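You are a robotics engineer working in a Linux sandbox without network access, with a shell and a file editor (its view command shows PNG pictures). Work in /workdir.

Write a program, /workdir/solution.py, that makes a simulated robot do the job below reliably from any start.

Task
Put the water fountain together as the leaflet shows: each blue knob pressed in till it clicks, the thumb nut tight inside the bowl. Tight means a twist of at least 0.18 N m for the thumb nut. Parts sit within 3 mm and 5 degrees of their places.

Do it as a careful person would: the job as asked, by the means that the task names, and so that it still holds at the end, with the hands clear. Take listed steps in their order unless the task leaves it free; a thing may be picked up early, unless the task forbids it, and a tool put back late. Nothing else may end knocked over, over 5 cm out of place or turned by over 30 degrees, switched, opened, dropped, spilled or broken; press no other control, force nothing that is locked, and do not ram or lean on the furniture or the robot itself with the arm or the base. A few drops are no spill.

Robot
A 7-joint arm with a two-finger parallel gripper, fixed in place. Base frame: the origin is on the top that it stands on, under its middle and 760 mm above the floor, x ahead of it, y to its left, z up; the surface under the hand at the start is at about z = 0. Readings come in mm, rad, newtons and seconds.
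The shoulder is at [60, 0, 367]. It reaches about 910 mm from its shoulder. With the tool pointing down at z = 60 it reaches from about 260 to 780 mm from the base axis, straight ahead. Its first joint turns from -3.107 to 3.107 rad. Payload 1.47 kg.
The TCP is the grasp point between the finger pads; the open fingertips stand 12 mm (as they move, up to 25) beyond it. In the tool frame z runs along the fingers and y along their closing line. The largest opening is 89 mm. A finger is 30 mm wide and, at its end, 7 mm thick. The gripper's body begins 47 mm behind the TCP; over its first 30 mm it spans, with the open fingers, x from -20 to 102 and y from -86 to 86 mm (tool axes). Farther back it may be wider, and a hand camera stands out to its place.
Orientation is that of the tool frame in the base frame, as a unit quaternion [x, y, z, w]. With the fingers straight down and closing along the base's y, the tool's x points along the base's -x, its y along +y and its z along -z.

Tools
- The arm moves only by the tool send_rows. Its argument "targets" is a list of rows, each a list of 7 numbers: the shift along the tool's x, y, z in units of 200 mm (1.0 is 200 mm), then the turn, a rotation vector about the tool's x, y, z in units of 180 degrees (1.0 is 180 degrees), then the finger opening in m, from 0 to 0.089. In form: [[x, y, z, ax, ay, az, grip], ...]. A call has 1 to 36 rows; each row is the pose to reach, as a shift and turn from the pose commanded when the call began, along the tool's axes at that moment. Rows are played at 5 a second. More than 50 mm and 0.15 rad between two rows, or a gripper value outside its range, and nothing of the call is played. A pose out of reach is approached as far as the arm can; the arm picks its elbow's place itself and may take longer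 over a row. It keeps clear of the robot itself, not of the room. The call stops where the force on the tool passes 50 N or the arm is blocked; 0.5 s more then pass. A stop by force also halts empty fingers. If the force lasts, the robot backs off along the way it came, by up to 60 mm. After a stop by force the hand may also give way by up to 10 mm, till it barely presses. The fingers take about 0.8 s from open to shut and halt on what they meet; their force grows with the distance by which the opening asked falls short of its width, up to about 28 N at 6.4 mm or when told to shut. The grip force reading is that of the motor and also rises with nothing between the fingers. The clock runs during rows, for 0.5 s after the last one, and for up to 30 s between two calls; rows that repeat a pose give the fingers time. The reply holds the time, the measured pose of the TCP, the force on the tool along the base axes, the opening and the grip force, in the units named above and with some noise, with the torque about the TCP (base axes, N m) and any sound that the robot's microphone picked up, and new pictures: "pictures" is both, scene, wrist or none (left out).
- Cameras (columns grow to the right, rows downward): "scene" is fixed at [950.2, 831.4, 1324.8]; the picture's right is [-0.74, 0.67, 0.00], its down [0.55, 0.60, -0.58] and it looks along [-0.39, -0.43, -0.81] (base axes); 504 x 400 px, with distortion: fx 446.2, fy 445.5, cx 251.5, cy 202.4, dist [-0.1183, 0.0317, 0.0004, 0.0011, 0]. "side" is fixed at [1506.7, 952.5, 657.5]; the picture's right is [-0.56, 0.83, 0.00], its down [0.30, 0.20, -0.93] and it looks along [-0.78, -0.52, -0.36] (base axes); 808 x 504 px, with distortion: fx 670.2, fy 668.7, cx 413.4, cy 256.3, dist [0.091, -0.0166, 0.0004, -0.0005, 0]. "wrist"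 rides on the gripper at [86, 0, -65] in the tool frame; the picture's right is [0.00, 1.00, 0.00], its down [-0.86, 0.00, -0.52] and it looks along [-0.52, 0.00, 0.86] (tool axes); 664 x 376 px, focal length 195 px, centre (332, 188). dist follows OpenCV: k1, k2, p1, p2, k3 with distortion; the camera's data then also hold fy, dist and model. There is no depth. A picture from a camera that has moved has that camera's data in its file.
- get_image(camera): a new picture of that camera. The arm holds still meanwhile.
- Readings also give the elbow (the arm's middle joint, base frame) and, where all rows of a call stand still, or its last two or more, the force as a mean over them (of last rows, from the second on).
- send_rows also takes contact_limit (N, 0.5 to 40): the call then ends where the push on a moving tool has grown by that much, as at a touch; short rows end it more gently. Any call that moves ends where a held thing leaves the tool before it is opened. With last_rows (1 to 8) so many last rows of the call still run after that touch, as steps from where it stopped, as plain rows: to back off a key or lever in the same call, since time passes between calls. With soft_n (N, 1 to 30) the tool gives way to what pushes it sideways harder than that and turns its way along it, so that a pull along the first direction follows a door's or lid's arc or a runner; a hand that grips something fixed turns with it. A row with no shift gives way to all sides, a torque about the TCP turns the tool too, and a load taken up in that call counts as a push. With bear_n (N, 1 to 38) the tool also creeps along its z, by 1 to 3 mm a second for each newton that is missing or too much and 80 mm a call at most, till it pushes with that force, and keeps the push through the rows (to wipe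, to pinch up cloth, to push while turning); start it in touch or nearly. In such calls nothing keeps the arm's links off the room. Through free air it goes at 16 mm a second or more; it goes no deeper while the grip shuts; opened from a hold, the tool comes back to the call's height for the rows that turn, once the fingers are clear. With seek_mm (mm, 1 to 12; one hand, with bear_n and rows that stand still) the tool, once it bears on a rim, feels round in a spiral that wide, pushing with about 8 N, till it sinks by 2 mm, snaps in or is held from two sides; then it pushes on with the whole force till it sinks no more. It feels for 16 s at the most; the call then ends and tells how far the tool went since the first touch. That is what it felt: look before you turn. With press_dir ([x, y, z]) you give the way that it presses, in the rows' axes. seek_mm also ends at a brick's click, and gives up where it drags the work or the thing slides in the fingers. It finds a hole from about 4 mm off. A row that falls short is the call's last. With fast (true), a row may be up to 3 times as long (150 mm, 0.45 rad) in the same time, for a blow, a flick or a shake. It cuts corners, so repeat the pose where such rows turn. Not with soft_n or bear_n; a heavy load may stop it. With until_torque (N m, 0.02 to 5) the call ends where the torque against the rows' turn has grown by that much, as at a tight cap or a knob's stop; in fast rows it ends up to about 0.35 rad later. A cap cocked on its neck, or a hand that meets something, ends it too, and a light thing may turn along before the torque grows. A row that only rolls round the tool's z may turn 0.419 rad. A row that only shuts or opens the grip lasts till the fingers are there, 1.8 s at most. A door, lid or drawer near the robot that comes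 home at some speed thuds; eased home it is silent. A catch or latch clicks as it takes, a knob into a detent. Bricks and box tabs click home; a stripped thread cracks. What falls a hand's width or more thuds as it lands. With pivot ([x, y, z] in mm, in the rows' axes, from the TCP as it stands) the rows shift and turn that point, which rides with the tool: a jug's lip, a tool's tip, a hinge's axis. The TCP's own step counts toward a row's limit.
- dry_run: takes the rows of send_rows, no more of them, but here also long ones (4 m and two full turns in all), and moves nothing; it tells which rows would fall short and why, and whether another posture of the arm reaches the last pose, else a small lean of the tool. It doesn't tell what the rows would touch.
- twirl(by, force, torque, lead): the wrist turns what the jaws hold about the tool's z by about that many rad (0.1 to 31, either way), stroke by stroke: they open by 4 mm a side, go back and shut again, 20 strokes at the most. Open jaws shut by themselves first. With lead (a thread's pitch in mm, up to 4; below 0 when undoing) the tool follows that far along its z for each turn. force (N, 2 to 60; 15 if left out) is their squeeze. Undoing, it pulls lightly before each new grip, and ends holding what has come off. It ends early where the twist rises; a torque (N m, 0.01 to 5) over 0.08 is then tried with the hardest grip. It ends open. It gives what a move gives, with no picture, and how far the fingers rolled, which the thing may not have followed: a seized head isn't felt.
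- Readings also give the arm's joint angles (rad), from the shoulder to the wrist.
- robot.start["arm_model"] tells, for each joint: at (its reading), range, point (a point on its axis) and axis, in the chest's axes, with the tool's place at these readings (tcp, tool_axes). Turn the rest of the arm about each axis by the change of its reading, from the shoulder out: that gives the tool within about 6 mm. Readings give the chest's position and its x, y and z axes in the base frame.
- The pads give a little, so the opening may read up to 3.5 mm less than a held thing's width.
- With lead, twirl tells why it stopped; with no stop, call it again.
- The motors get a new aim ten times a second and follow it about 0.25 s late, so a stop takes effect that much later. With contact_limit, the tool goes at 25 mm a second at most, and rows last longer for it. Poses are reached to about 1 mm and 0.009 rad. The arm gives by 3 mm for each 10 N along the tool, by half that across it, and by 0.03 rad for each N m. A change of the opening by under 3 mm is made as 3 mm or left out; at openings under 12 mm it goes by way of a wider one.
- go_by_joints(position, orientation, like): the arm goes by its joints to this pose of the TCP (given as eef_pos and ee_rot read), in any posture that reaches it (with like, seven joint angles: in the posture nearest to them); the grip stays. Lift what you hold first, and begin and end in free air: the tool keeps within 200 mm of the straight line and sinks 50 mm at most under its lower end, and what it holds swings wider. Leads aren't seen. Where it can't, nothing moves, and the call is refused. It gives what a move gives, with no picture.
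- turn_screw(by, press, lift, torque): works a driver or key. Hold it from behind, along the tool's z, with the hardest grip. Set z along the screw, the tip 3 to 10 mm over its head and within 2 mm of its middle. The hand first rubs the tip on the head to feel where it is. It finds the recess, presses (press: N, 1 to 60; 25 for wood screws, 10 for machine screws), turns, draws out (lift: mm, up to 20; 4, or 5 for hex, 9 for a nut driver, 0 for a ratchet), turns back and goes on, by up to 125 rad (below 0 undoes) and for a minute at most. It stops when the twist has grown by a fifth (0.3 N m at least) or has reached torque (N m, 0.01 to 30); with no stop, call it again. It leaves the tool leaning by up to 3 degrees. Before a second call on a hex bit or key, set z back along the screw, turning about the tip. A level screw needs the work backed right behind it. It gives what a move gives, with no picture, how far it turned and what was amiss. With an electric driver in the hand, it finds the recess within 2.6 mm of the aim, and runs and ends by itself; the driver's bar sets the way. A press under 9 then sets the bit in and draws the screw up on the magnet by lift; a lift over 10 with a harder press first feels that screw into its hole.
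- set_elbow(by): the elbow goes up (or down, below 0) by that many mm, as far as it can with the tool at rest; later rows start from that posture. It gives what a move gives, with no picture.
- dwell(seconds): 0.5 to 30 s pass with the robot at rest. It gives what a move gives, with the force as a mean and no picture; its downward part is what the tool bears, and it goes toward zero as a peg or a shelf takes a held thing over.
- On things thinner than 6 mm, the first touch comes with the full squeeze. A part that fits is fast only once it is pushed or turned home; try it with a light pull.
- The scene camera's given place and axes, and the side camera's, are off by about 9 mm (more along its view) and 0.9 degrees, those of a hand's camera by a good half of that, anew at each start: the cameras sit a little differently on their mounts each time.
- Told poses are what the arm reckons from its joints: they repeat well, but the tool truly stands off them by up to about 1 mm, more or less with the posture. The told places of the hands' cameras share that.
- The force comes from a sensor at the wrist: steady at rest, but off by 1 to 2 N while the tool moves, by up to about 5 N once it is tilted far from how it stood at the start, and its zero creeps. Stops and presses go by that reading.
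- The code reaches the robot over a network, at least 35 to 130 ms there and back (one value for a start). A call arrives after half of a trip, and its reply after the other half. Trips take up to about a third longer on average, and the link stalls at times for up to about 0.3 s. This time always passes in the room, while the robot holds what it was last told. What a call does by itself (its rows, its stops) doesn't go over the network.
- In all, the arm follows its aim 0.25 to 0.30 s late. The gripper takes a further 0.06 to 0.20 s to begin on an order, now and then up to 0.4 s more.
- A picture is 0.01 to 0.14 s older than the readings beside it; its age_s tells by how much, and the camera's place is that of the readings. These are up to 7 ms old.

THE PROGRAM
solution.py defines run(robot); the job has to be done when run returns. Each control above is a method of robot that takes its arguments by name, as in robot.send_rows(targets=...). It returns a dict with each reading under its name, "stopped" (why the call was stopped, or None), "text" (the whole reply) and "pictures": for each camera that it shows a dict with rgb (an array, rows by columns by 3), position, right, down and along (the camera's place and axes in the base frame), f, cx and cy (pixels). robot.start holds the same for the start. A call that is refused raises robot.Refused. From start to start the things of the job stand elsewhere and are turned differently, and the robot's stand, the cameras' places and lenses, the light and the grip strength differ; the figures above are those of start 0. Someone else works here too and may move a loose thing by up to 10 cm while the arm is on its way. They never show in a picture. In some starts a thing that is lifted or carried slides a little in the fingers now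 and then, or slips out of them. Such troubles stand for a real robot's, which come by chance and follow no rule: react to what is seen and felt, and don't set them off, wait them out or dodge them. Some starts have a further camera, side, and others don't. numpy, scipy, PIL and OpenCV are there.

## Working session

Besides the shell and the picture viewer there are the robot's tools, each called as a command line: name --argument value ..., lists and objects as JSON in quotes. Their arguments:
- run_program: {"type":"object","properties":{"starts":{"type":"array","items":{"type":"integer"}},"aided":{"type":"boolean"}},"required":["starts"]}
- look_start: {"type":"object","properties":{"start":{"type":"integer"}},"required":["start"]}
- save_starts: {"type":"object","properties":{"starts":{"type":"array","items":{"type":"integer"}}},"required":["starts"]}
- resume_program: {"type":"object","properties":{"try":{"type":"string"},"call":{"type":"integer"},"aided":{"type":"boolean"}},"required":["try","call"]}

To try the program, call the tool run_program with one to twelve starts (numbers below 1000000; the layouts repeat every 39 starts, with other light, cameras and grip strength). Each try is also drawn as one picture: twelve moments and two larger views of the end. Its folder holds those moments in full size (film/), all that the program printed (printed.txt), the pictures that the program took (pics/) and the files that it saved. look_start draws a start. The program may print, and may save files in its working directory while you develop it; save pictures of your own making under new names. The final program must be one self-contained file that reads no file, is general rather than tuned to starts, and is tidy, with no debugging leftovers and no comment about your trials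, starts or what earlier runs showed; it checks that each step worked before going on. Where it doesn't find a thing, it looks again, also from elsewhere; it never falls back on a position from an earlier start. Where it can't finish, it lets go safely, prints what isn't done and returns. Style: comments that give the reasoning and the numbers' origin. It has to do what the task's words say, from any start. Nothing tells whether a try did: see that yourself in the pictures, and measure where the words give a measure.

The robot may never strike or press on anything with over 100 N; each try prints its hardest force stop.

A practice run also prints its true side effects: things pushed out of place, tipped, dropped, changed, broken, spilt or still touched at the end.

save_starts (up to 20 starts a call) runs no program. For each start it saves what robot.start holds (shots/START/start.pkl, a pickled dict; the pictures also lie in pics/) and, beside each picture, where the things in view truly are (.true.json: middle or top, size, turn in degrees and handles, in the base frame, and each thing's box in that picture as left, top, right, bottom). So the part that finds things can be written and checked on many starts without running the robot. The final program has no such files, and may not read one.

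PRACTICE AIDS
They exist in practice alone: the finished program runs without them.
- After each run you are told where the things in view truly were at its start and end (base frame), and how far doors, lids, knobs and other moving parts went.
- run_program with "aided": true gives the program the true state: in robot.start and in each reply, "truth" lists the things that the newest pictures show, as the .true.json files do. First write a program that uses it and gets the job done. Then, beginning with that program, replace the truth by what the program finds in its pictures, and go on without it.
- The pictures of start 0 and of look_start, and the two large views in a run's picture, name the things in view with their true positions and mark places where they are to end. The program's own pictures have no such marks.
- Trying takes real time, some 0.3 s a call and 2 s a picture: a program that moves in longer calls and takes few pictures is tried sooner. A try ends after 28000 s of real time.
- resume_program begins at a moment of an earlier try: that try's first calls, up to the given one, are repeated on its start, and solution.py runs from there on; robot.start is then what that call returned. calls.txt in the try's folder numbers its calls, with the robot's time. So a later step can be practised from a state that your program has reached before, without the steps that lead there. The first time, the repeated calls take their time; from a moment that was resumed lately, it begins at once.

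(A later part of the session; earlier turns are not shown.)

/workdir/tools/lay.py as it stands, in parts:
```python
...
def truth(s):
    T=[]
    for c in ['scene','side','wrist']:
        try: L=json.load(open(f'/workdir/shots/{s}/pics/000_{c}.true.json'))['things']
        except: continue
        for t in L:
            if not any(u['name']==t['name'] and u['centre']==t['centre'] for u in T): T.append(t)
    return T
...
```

View /tmp/lay0.png

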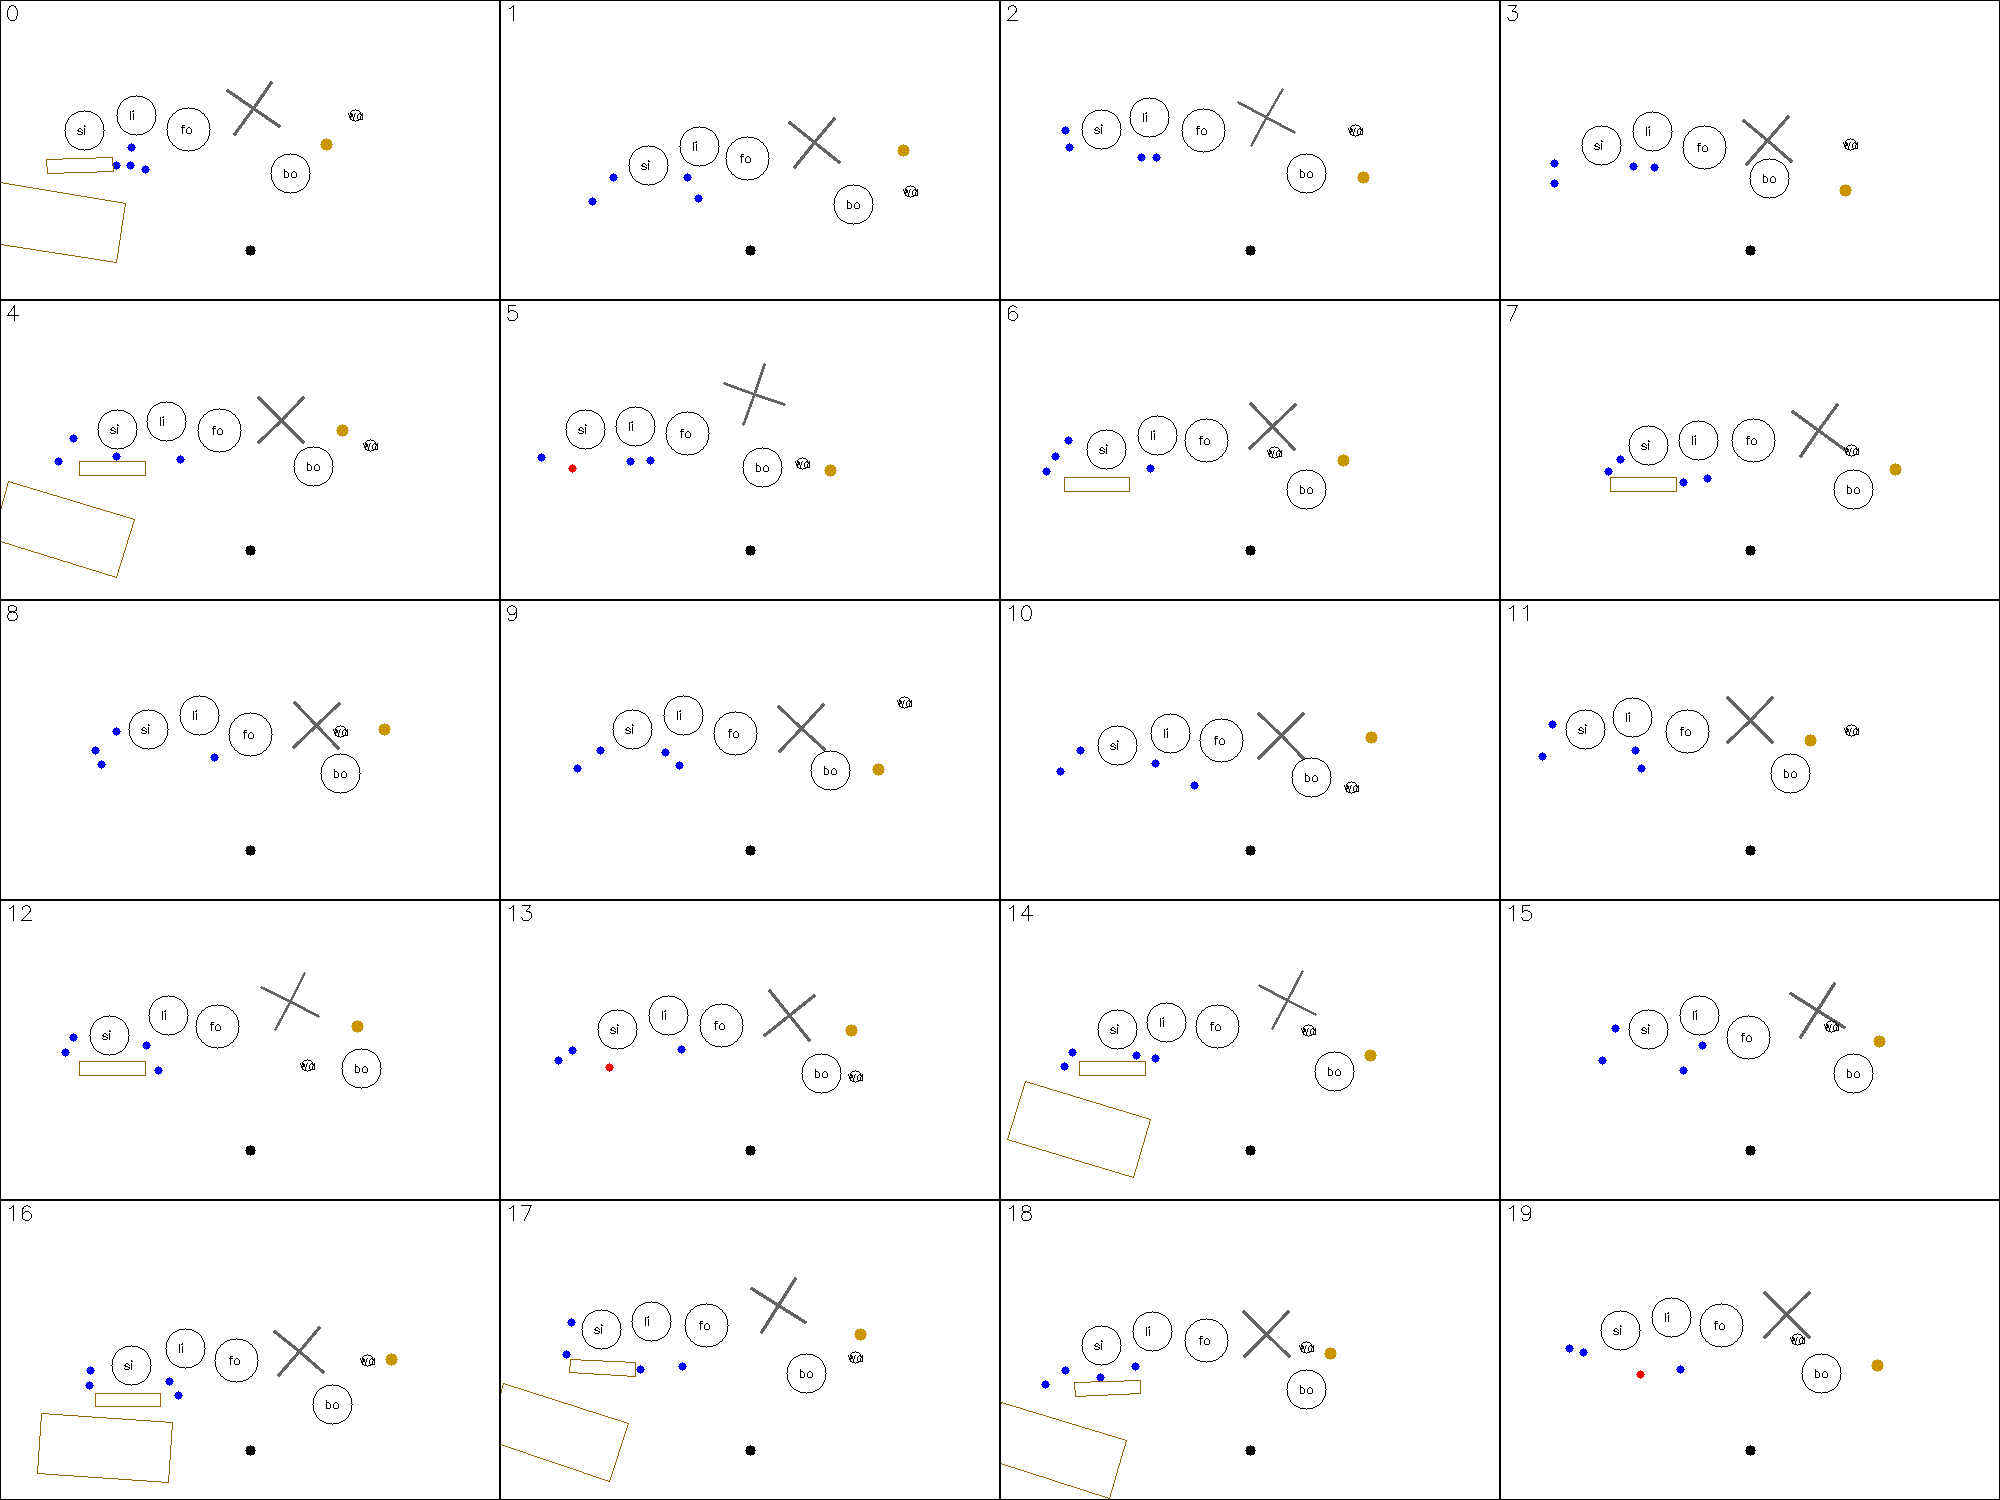

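View /tmp/lay1.png

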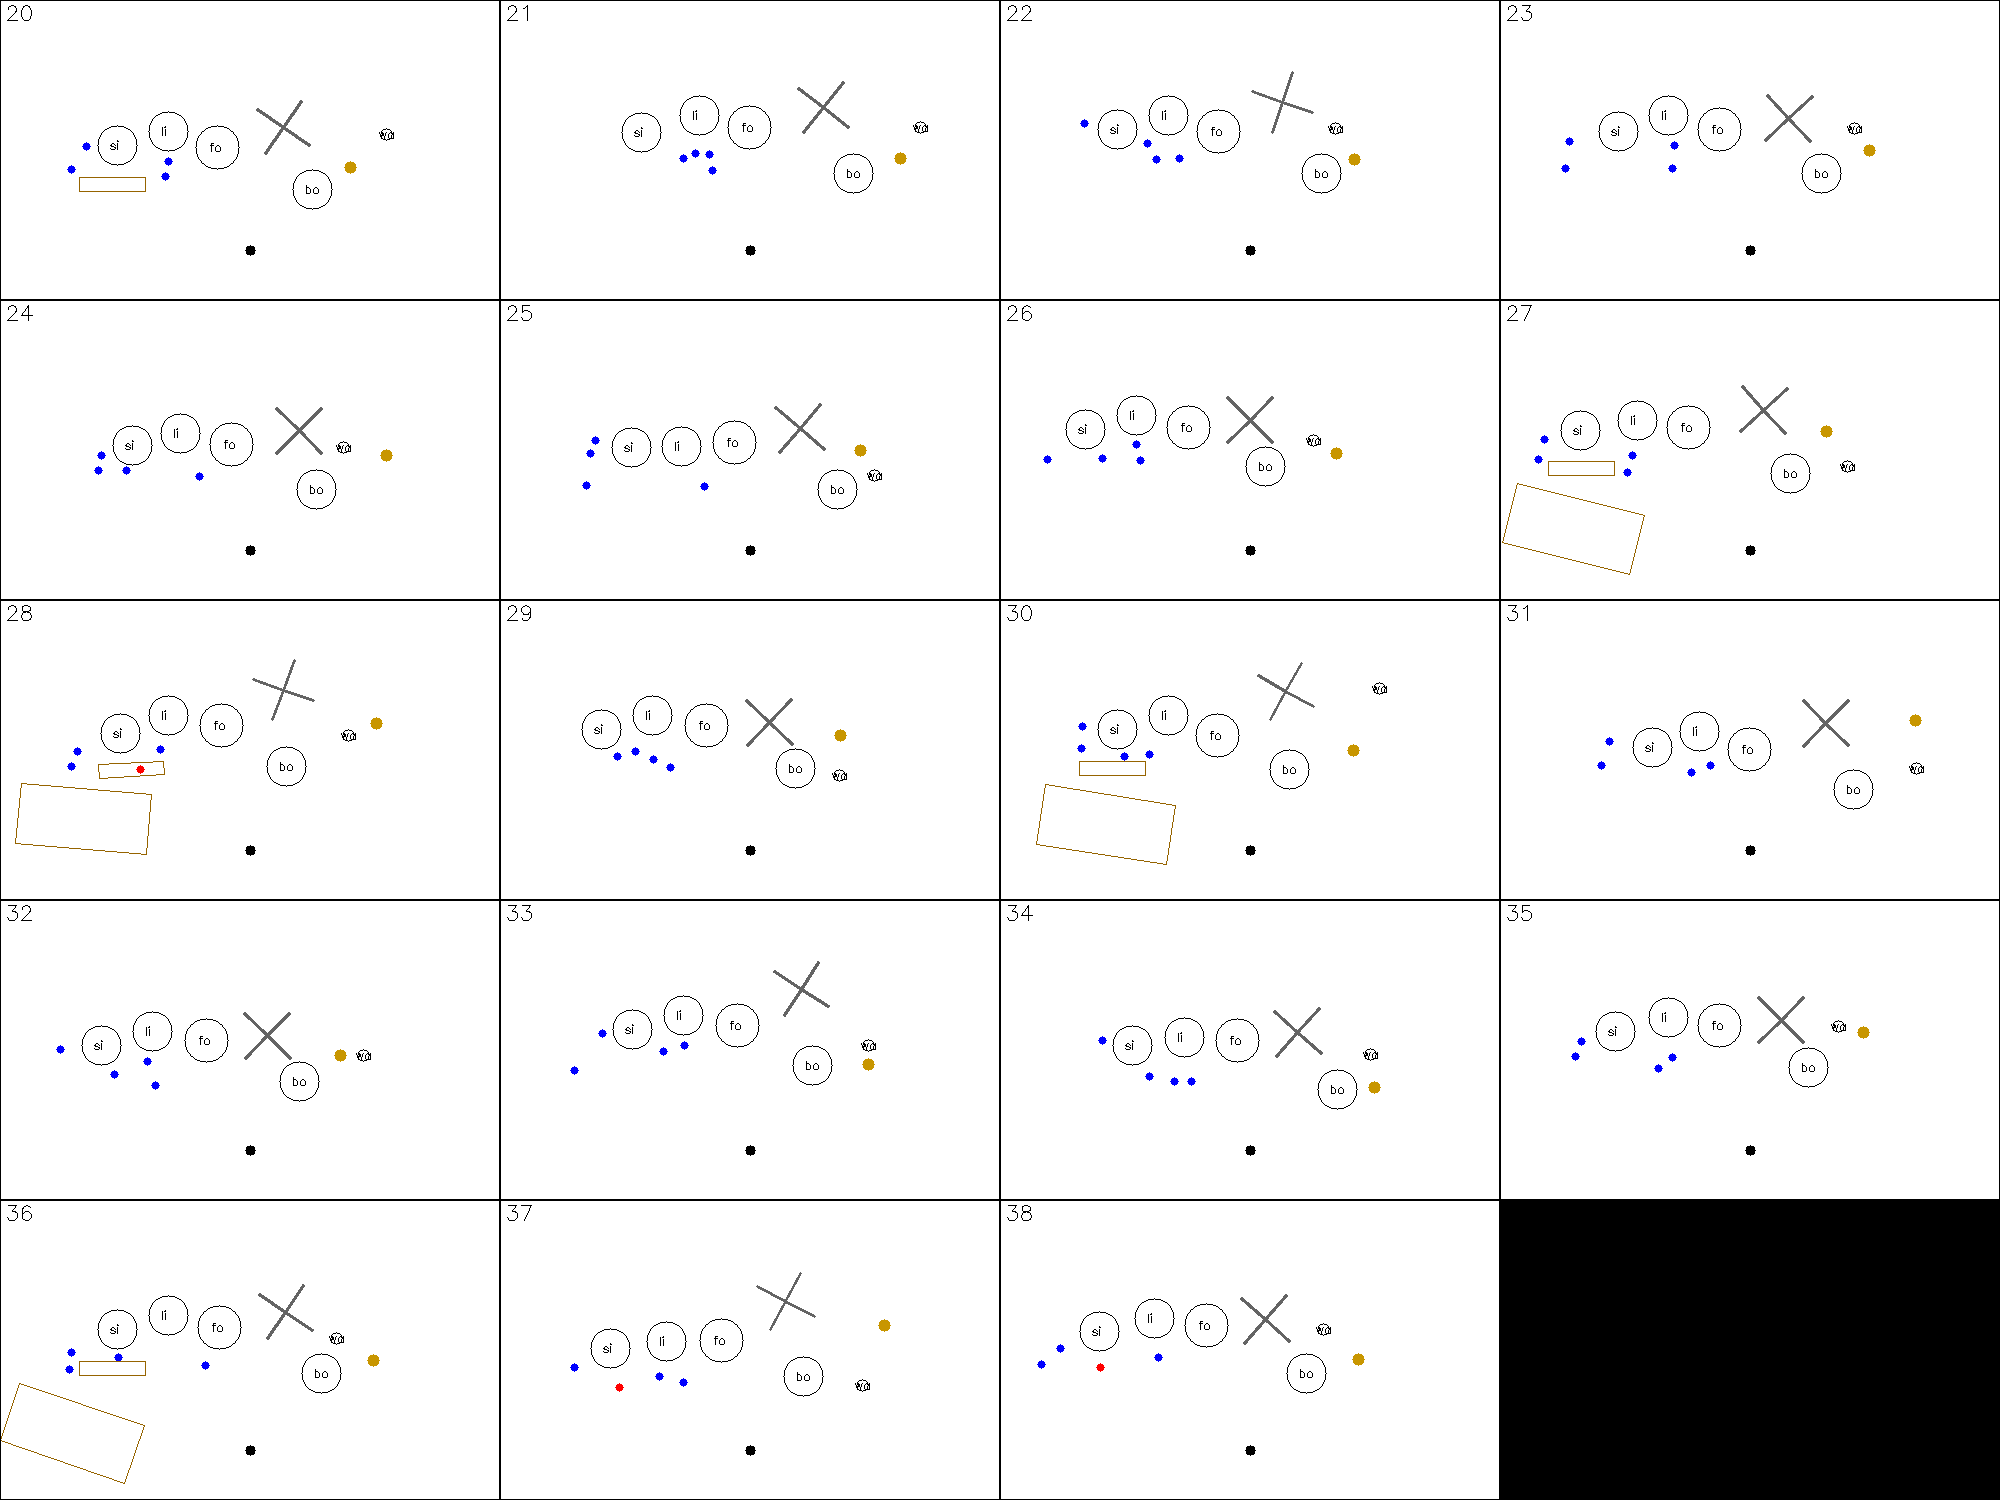

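```bash
cd /workdir; python3 -c "
import cv2,numpy as np
def fit(im,w,h):
    o=np.zeros((h,w,3),np.uint8); k=min(w/im.shape[1],h/im.shape[0]); r=cv2.resize(im,None,fx=k,fy=k,interpolation=cv2.INTER_AREA); o[:r.shape[0],:r.shape[1]]=r[:h,:w]; return o
T=[fit(cv2.imread(f'shots/{s}/pics/000_scene.png'),500,400) for s in range(1,13)]
cv2.imwrite('/tmp/a.png',np.vstack([np.hstack(T[r*4:r*4+4]) for r in range(3)]))
T=[fit(cv2.imread(f'shots/{s}/pics/000_wrist.png'),664,376) for s in range(1,13)]
cv2.imwrite('/tmp/b.png',np.vstack([np.hstack(T[r*3:r*3+3]) for r in range(4)]))
import pickle
for s in range(39):
    d=pickle.load(open(f'shots/{s}/start.pkl','rb'))
    print(s,[(c,p['rgb'].shape[:2],p['f'],np.round(p['position']).tolist() if c!='wrist' else (p['cx'],p['cy'],p.get('dist'))) for c,p in d['pictures'].items()], d['width'])
"
```

```text
0 [('scene', (400, 504), 446.2, [950.0, 831.0, 1325.0]), ('wrist', (376, 664), 195.3, (332.0, 188.0, None)), ('side', (504, 808), 670.2, [1507.0, 952.0, 658.0])] 88.7
1 [('scene', (400, 504), 479.1, [1092.0, 843.0, 1569.0]), ('wrist', (376, 664), 195.3, (332.0, 188.0, None)), ('side', (504, 808), 580.8, [994.0, 747.0, 396.0])] 88.7
2 [('scene', (400, 504), 320.8, [1078.0, 652.0, 846.0]), ('wrist', (376, 664), 195.3, (332.0, 188.0, None)), ('side', (504, 808), 670.2, [1476.0, 1002.0, 566.0])] 88.8
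3 [('scene', (400, 504), 362.3, [873.0, 724.0, 801.0]), ('wrist', (376, 664), 195.3, (332.0, 188.0, None)), ('side', (504, 808), 670.2, [1912.0, 795.0, 561.0])] 88.9
4 [('scene', (400, 504), 372.0, [785.0, -638.0, 801.0]), ('wrist', (376, 664), 195.3, (332.0, 188.0, None)), ('side', (504, 808), 670.2, [1563.0, 1349.0, 792.0])] 88.8
5 [('scene', (400, 504), 380.0, [644.0, 921.0, 806.0]), ('wrist', (376, 664), 195.3, (332.0, 188.0, None)), ('side', (504, 808), 643.9, [602.0, -714.0, 476.0])] 88.8
6 [('scene', (400, 504), 353.2, [991.0, 670.0, 727.0]), ('wrist', (376, 664), 195.3, (332.0, 188.0, None)), ('side', (504, 808), 558.1, [468.0, -749.0, 503.0])] 88.8
7 [('scene', (400, 504), 341.4, [897.0, 575.0, 799.0]), ('wrist', (376, 664), 195.3, (332.0, 188.0, None)), ('side', (504, 808), 670.2, [764.0, -1149.0, 685.0])] 88.8
8 [('scene', (400, 504), 351.0, [774.0, 543.0, 953.0]), ('wrist', (376, 664), 195.3, (332.0, 188.0, None)), ('side', (504, 808), 570.6, [1076.0, 694.0, 458.0])] 88.8
9 [('scene', (400, 504), 402.7, [1392.0, 643.0, 1027.0]), ('wrist', (376, 664), 195.3, (332.0, 188.0, None)), ('side', (504, 808), 629.0, [833.0, 958.0, 511.0])] 88.9
10 [('scene', (400, 504), 381.6, [971.0, 742.0, 736.0]), ('wrist', (376, 664), 195.3, (332.0, 188.0, None)), ('side', (504, 808), 670.2, [1814.0, 1077.0, 520.0])] 88.8
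11 [('scene', (400, 504), 407.3, [643.0, 985.0, 785.0]), ('wrist', (376, 664), 195.3, (332.0, 188.0, None)), ('side', (504, 808), 670.2, [1547.0, 1391.0, 820.0])] 88.8
12 [('scene', (400, 504), 479.1, [420.0, -1050.0, 926.0]), ('wrist', (376, 664), 195.3, (332.0, 188.0, None)), ('side', (504, 808), 625.9, [1056.0, 796.0, 459.0])] 88.8
13 [('scene', (400, 504), 375.3, [662.0, 625.0, 1012.0]), ('wrist', (376, 664), 195.3, (332.0, 188.0, None)), ('side', (504, 808), 532.8, [279.0, -828.0, 574.0])] 88.8
14 [('scene', (400, 504), 466.6, [1066.0, 734.0, 1211.0]), ('wrist', (376, 664), 195.3, (332.0, 188.0, None)), ('side', (504, 808), 548.2, [444.0, -841.0, 532.0])] 88.8
15 [('scene', (400, 504), 372.0, [813.0, 831.0, 676.0]), ('wrist', (376, 664), 195.3, (332.0, 188.0, None)), ('side', (504, 808), 670.2, [982.0, -1071.0, 568.0])] 88.7
16 [('scene', (400, 504), 381.8, [494.0, 872.0, 799.0]), ('wrist', (376, 664), 195.3, (332.0, 188.0, None)), ('side', (504, 808), 670.2, [721.0, 1350.0, 467.0])] 88.8
17 [('scene', (400, 504), 342.8, [821.0, 586.0, 1037.0]), ('wrist', (376, 664), 195.3, (332.0, 188.0, None)), ('side', (504, 808), 670.2, [935.0, -1106.0, 427.0])] 88.8
18 [('scene', (400, 504), 368.4, [284.0, -654.0, 660.0]), ('wrist', (376, 664), 195.3, (332.0, 188.0, None)), ('side', (504, 808), 568.7, [1057.0, 869.0, 377.0])] 88.8
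19 [('scene', (400, 504), 479.1, [1154.0, 829.0, 1060.0]), ('wrist', (376, 664), 195.3, (332.0, 188.0, None)), ('side', (504, 808), 670.2, [1008.0, 1292.0, 482.0])] 88.9
20 [('scene', (400, 504), 327.4, [838.0, 610.0, 994.0]), ('wrist', (376, 664), 195.3, (332.0, 188.0, None)), ('side', (504, 808), 670.2, [1160.0, 1106.0, 766.0])] 88.8
21 [('scene', (400, 504), 325.1, [979.0, 579.0, 855.0]), ('wrist', (376, 664), 195.3, (332.0, 188.0, None)), ('side', (504, 808), 670.2, [1389.0, 1315.0, 918.0])] 88.8
22 [('scene', (400, 504), 364.8, [722.0, 646.0, 983.0]), ('wrist', (376, 664), 195.3, (332.0, 188.0, None)), ('side', (504, 808), 578.4, [1078.0, 833.0, 344.0])] 88.8
23 [('scene', (400, 504), 346.7, [853.0, 723.0, 922.0]), ('wrist', (376, 664), 195.3, (332.0, 188.0, None)), ('side', (504, 808), 670.2, [1046.0, 1344.0, 459.0])] 88.8
24 [('scene', (400, 504), 391.6, [586.0, 667.0, 994.0]), ('wrist', (376, 664), 195.3, (332.0, 188.0, None)), ('side', (504, 808), 670.2, [1365.0, 873.0, 610.0])] 88.8
25 [('scene', (400, 504), 371.9, [897.0, 699.0, 770.0]), ('wrist', (376, 664), 195.3, (332.0, 188.0, None)), ('side', (504, 808), 670.2, [984.0, 1263.0, 412.0])] 88.8
26 [('scene', (400, 504), 479.1, [1435.0, 1022.0, 1301.0]), ('wrist', (376, 664), 195.3, (332.0, 188.0, None)), ('side', (504, 808), 651.9, [701.0, 1066.0, 558.0])] 88.9
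27 [('scene', (400, 504), 360.6, [832.0, 640.0, 957.0]), ('wrist', (376, 664), 195.3, (332.0, 188.0, None)), ('side', (504, 808), 645.9, [1011.0, 936.0, 351.0])] 88.9
28 [('scene', (400, 504), 412.4, [711.0, 870.0, 857.0]), ('wrist', (376, 664), 195.3, (332.0, 188.0, None)), ('side', (504, 808), 582.5, [852.0, -747.0, 596.0])] 88.8
29 [('scene', (400, 504), 409.0, [655.0, -673.0, 696.0]), ('wrist', (376, 664), 195.3, (332.0, 188.0, None)), ('side', (504, 808), 598.3, [1162.0, 594.0, 540.0])] 88.7
30 [('scene', (400, 504), 431.0, [1230.0, 902.0, 994.0]), ('wrist', (376, 664), 195.3, (332.0, 188.0, None)), ('side', (504, 808), 543.8, [1240.0, 728.0, 411.0])] 88.8
31 [('scene', (400, 504), 479.1, [898.0, 979.0, 1051.0]), ('wrist', (376, 664), 195.3, (332.0, 188.0, None)), ('side', (504, 808), 670.2, [619.0, 990.0, 481.0])] 88.8
32 [('scene', (400, 504), 372.4, [637.0, 833.0, 910.0]), ('wrist', (376, 664), 195.3, (332.0, 188.0, None)), ('side', (504, 808), 582.0, [457.0, -858.0, 500.0])] 88.8
33 [('scene', (400, 504), 336.9, [682.0, -523.0, 941.0]), ('wrist', (376, 664), 195.3, (332.0, 188.0, None)), ('side', (504, 808), 670.2, [996.0, 1244.0, 634.0])] 88.8
34 [('scene', (400, 504), 324.6, [1048.0, 405.0, 782.0]), ('wrist', (376, 664), 195.3, (332.0, 188.0, None)), ('side', (504, 808), 654.8, [737.0, 896.0, 550.0])] 88.7
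35 [('scene', (400, 504), 325.6, [938.0, 496.0, 949.0]), ('wrist', (376, 664), 195.3, (332.0, 188.0, None)), ('side', (504, 808), 558.6, [530.0, -811.0, 491.0])] 88.8
36 [('scene', (400, 504), 354.7, [869.0, 773.0, 814.0]), ('wrist', (376, 664), 195.3, (332.0, 188.0, None)), ('side', (504, 808), 670.2, [378.0, -1182.0, 634.0])] 88.8
37 [('scene', (400, 504), 471.7, [1294.0, 614.0, 1026.0]), ('wrist', (376, 664), 195.3, (332.0, 188.0, None)), ('side', (504, 808), 661.0, [876.0, 856.0, 578.0])] 88.7
38 [('scene', (400, 504), 479.1, [1008.0, 1085.0, 926.0]), ('wrist', (376, 664), 195.3, (332.0, 188.0, None)), ('side', (504, 808), 553.9, [1244.0, 561.0, 440.0])] 88.8
```

View /tmp/a.png

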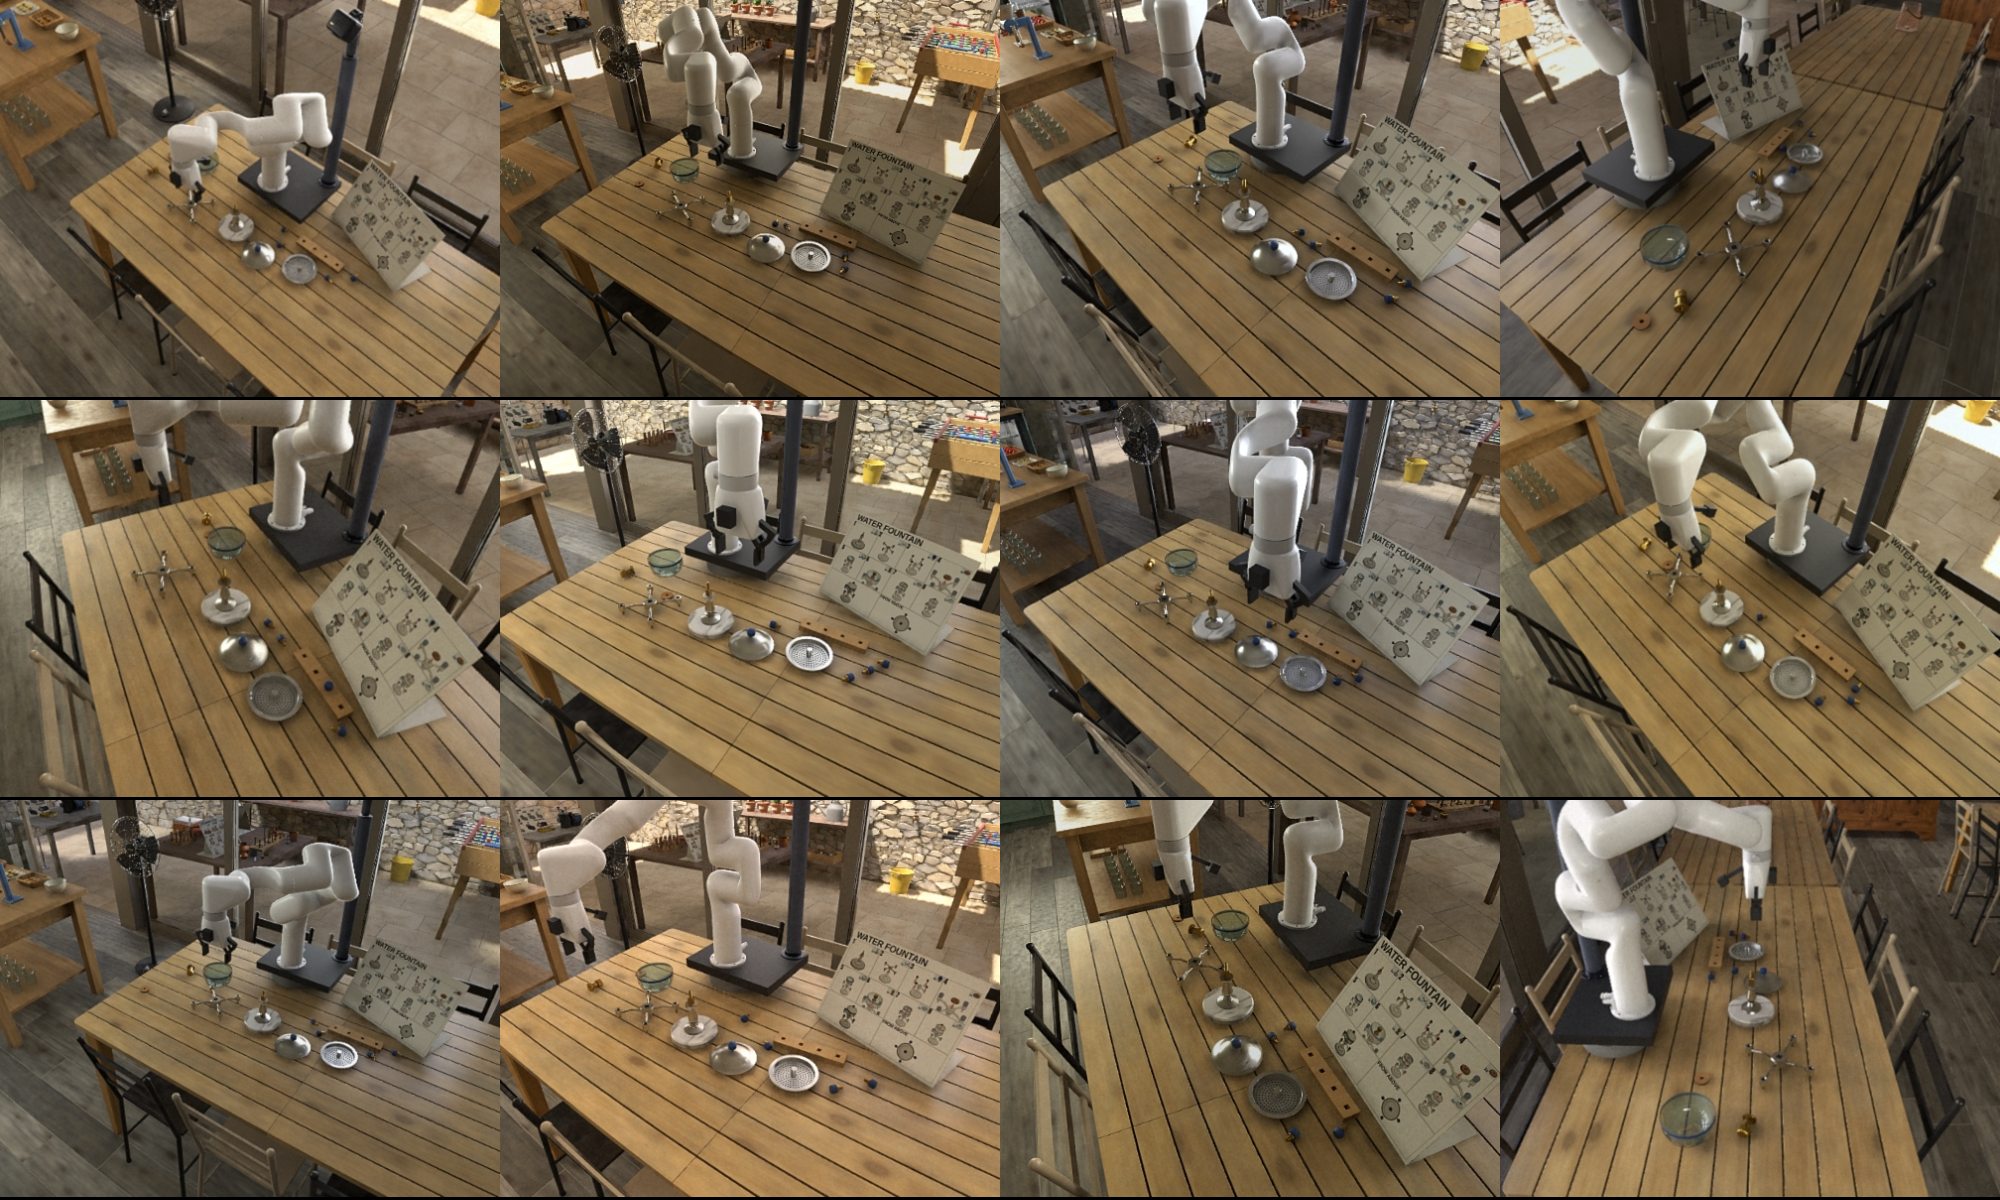

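View /tmp/b.png

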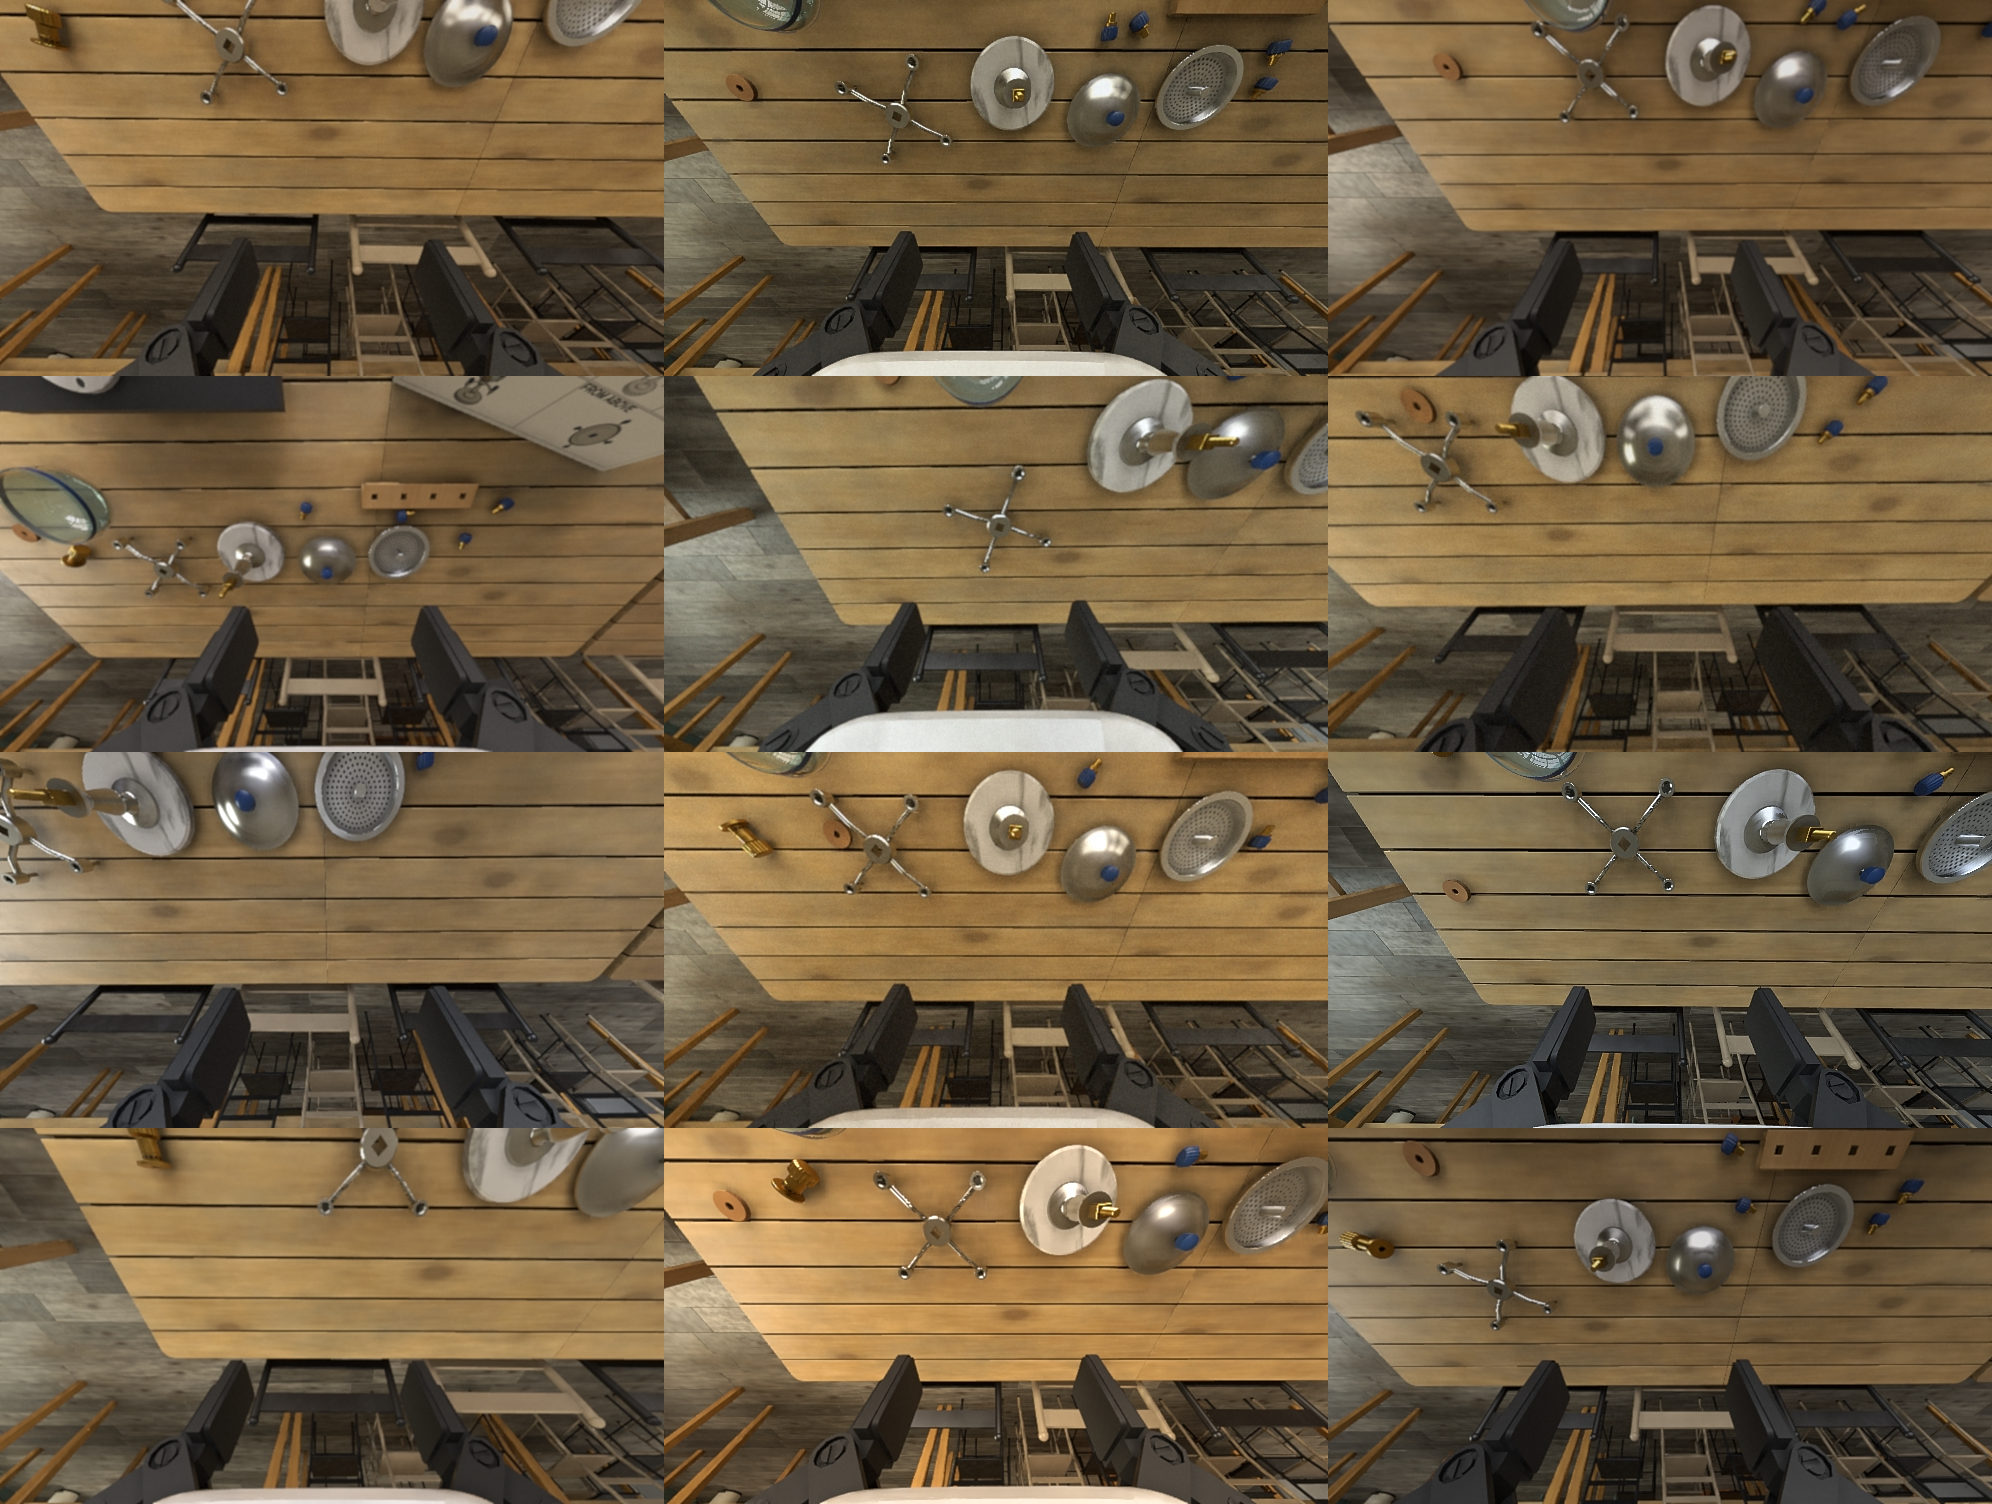

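```bash
cd /workdir; python3 -c "
import pickle,numpy as np
from scipy.spatial.transform import Rotation as Ro
np.set_printoptions(precision=3,suppress=True,linewidth=200)
import sys; sys.path.insert(0,'tools')
from lay import truth
for s in range(39):
    d=pickle.load(open(f'shots/{s}/start.pkl','rb'))
    R=Ro.from_quat(d['ee_rot']).as_matrix(); p=np.array(d['eef_pos']); w=d['pictures']['wrist']
    T=truth(s); g=lambda n:[(t['centre'][:2],t['yaw']) for t in T if t['name']==n]
    print(s,(R.T@(w['position']-p)).round(1),R.T@w['along'],R.T@w['right'],g('fountain foot'),g('tap cross'),g('knob holder'),g('leaflet'))
"
```

```text
0 [ 86.4  -0.8 -64.8] [-0.517 -0.     0.856] [0.    1.    0.001] [([387.0, 197.0], 84.0)] [([453.0, -10.0], 145.0)] [([271.0, 544.0], -178.0)] [([87.0, 621.0], 81.0)]
1 [ 86.8   0.1 -64.7] [-0.516  0.     0.857] [0.001 1.    0.001] [([292.0, 8.0], 90.0)] [([343.0, -207.0], 141.0)] [] []
2 [ 86.8  -0.2 -64.6] [-0.518 -0.     0.855] [-0.  1. -0.] [([381.0, 150.0], 94.0)] [([424.0, -53.0], 151.0)] [] []
3 [ 86.5   0.5 -64.7] [-0.518 -0.001  0.856] [-0.001  1.    -0.   ] [([329.0, 147.0], 88.0)] [([349.0, -55.0], 139.0)] [] []
4 [ 86.3  -0.2 -64.7] [-0.515  0.     0.857] [-0.  1. -0.] [([384.0, 98.0], 83.0)] [([415.0, -100.0], 135.0)] [([260.0, 440.0], 180.0)] [([66.0, 599.0], 73.0)]
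5 [ 86.5  -0.1 -64.3] [-0.518  0.001  0.856] [ 0.001  1.    -0.001] [([372.0, 200.0], 89.0)] [([498.0, -14.0], 161.0)] [] []
6 [ 86.5  -0.5 -64.6] [-0.516 -0.001  0.856] [0.    1.    0.001] [([350.0, 140.0], 90.0)] [([396.0, -71.0], 134.0)] [([210.0, 490.0], 180.0)] []
7 [ 86.5  -0.2 -64.4] [-0.517 -0.001  0.856] [0.    1.    0.001] [([350.0, -10.0], 90.0)] [([382.0, -220.0], 144.0)] [([210.0, 340.0], 180.0)] []
8 [ 86.3  -0.3 -64.6] [-0.517  0.     0.856] [-0.  1. -0.] [([369.0, -2.0], 86.0)] [([399.0, -213.0], 133.0)] [] []
9 [ 86.1   0.1 -64.3] [-0.517 -0.     0.856] [-0.  1.  0.] [([372.0, 48.0], 92.0)] [([390.0, -165.0], 137.0)] [] []
10 [ 86.3   0.7 -64.5] [-0.517 -0.002  0.856] [-0.     1.     0.002] [([350.0, 90.0], 90.0)] [([365.0, -100.0], 135.0)] [] []
11 [ 86.8   0.3 -64.8] [-0.516 -0.001  0.856] [-0.     1.     0.001] [([380.0, 199.0], 96.0)] [([415.0, 0.0], 135.0)] [] []
12 [ 85.9  -0.3 -64.6] [-0.517  0.001  0.856] [ 0.     1.    -0.001] [([394.0, 103.0], 92.0)] [([475.0, -128.0], 153.0)] [([260.0, 440.0], 180.0)] []
13 [ 86.5   0.5 -64.8] [-0.515  0.001  0.857] [ 0.002  1.    -0.   ] [([400.0, 90.0], 90.0)] [([431.0, -126.0], 129.0)] [] []
14 [ 85.7   0.2 -64.5] [-0.518 -0.001  0.855] [-0.001  1.     0.   ] [([394.0, 103.0], 91.0)] [([480.0, -119.0], 152.0)] [([260.0, 440.0], 180.0)] [([66.0, 546.0], 73.0)]
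15 [ 85.8   0.1 -64.4] [-0.517 -0.001  0.856] [0.    1.    0.002] [([361.0, 6.0], 88.0)] [([447.0, -217.0], 148.0)] [] []
16 [ 85.7   0.1 -64.4] [-0.519  0.     0.855] [-0.     1.    -0.001] [([287.0, 42.0], 91.0)] [([315.0, -158.0], 140.0)] [([160.0, 390.0], 180.0)] [([6.0, 463.0], 86.0)]
17 [ 86.1   0.2 -64.6] [-0.518  0.002  0.855] [-0.     1.    -0.003] [([400.0, 140.0], 90.0)] [([462.0, -91.0], 148.0)] [([263.0, 471.0], 177.0)] [([57.0, 618.0], 72.0)]
18 [ 86.3   0.5 -64.6] [-0.518 -0.001  0.855] [-0.     1.     0.001] [([350.0, 140.0], 90.0)] [([371.0, -52.0], 136.0)] [([198.0, 455.0], -178.0)] [([-1.0, 623.0], 73.0)]
19 [ 86.5   0.1 -64.8] [-0.517  0.001  0.856] [0.002 1.    0.   ] [([400.0, 90.0], 90.0)] [([433.0, -118.0], 135.0)] [] []
20 [ 86.1   0.  -64.1] [-0.519  0.     0.855] [-0.     1.    -0.001] [([328.0, 104.0], 86.0)] [([392.0, -107.0], 145.0)] [([210.0, 440.0], 180.0)] []
21 [ 86.3   0.5 -64.4] [-0.518 -0.001  0.856] [-0.     1.     0.001] [([393.0, 3.0], 90.0)] [([455.0, -235.0], 142.0)] [] []
22 [ 86.    0.1 -64.4] [-0.517  0.     0.856] [ 0.  1. -0.] [([378.0, 100.0], 86.0)] [([473.0, -104.0], 161.0)] [] []
23 [ 86.9   0.3 -64.6] [-0.518  0.001  0.855] [ 0.001  1.    -0.001] [([386.0, 97.0], 87.0)] [([421.0, -124.0], 133.0)] [] []
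24 [ 86.3  -0.2 -64.6] [-0.516 -0.     0.857] [-0.  1.  0.] [([338.0, 58.0], 91.0)] [([381.0, -157.0], 134.0)] [] []
25 [ 86.5  -0.2 -64.6] [-0.516 -0.003  0.857] [0.    1.    0.003] [([344.0, 50.0], 92.0)] [([389.0, -160.0], 139.0)] [] []
26 [ 86.3   0.4 -64.7] [-0.517  0.     0.856] [ 0.  1. -0.] [([392.0, 197.0], 86.0)] [([415.0, 0.0], 135.0)] [] []
27 [ 86.5  -0.3 -64.8] [-0.517 -0.001  0.856] [-0.     1.     0.001] [([391.0, 198.0], 92.0)] [([448.0, -44.0], 133.0)] [([260.0, 540.0], 180.0)] [([67.0, 565.0], 76.0)]
28 [ 86.5   0.7 -64.5] [-0.517 -0.     0.856] [0. 1. 0.] [([400.0, 90.0], 90.0)] [([512.0, -106.0], 160.0)] [([257.0, 379.0], -177.0)] [([99.0, 532.0], 85.0)]
29 [ 86.1   0.3 -64.4] [-0.518 -0.     0.855] [-0.  1. -0.] [([400.0, 140.0], 90.0)] [([409.0, -62.0], 136.0)] [] []
30 [ 86.2   0.3 -64.5] [-0.517  0.002  0.856] [ 0.003  1.    -0.   ] [([367.0, 104.0], 86.0)] [([508.0, -115.0], 151.0)] [([260.0, 440.0], 180.0)] [([81.0, 461.0], 81.0)]
31 [ 86.7  -0.2 -64.6] [-0.515 -0.001  0.857] [0.001 1.    0.001] [([321.0, 2.0], 91.0)] [([406.0, -243.0], 136.0)] [] []
32 [ 86.5   0.4 -64.8] [-0.516  0.     0.856] [-0.001  1.    -0.001] [([350.0, 140.0], 90.0)] [([365.0, -57.0], 136.0)] [] []
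33 [ 86.7   0.3 -64.7] [-0.518  0.003  0.856] [ 0.002  1.    -0.002] [([400.0, 40.0], 90.0)] [([515.0, -165.0], 147.0)] [] []
34 [ 86.    0.3 -64.6] [-0.517  0.     0.856] [-0.  1. -0.] [([350.0, 40.0], 90.0)] [([376.0, -153.0], 138.0)] [] []
35 [ 86.2  -0.4 -64.5] [-0.515  0.001  0.857] [ 0.     1.    -0.001] [([398.0, 98.0], 90.0)] [([415.0, -100.0], 135.0)] [] []
36 [ 86.2  -0.2 -64.9] [-0.516  0.     0.857] [-0.001  1.    -0.001] [([392.0, 98.0], 84.0)] [([441.0, -114.0], 146.0)] [([260.0, 440.0], 180.0)] [([54.0, 569.0], 71.0)]
37 [ 86.9  -0.3 -64.4] [-0.517  0.001  0.856] [-0.001  1.    -0.001] [([350.0, 90.0], 90.0)] [([475.0, -115.0], 152.0)] [] []
38 [ 85.9   0.3 -64.5] [-0.517 -0.     0.856] [0. 1. 0.] [([400.0, 140.0], 90.0)] [([417.0, -50.0], 138.0)] [] []
```

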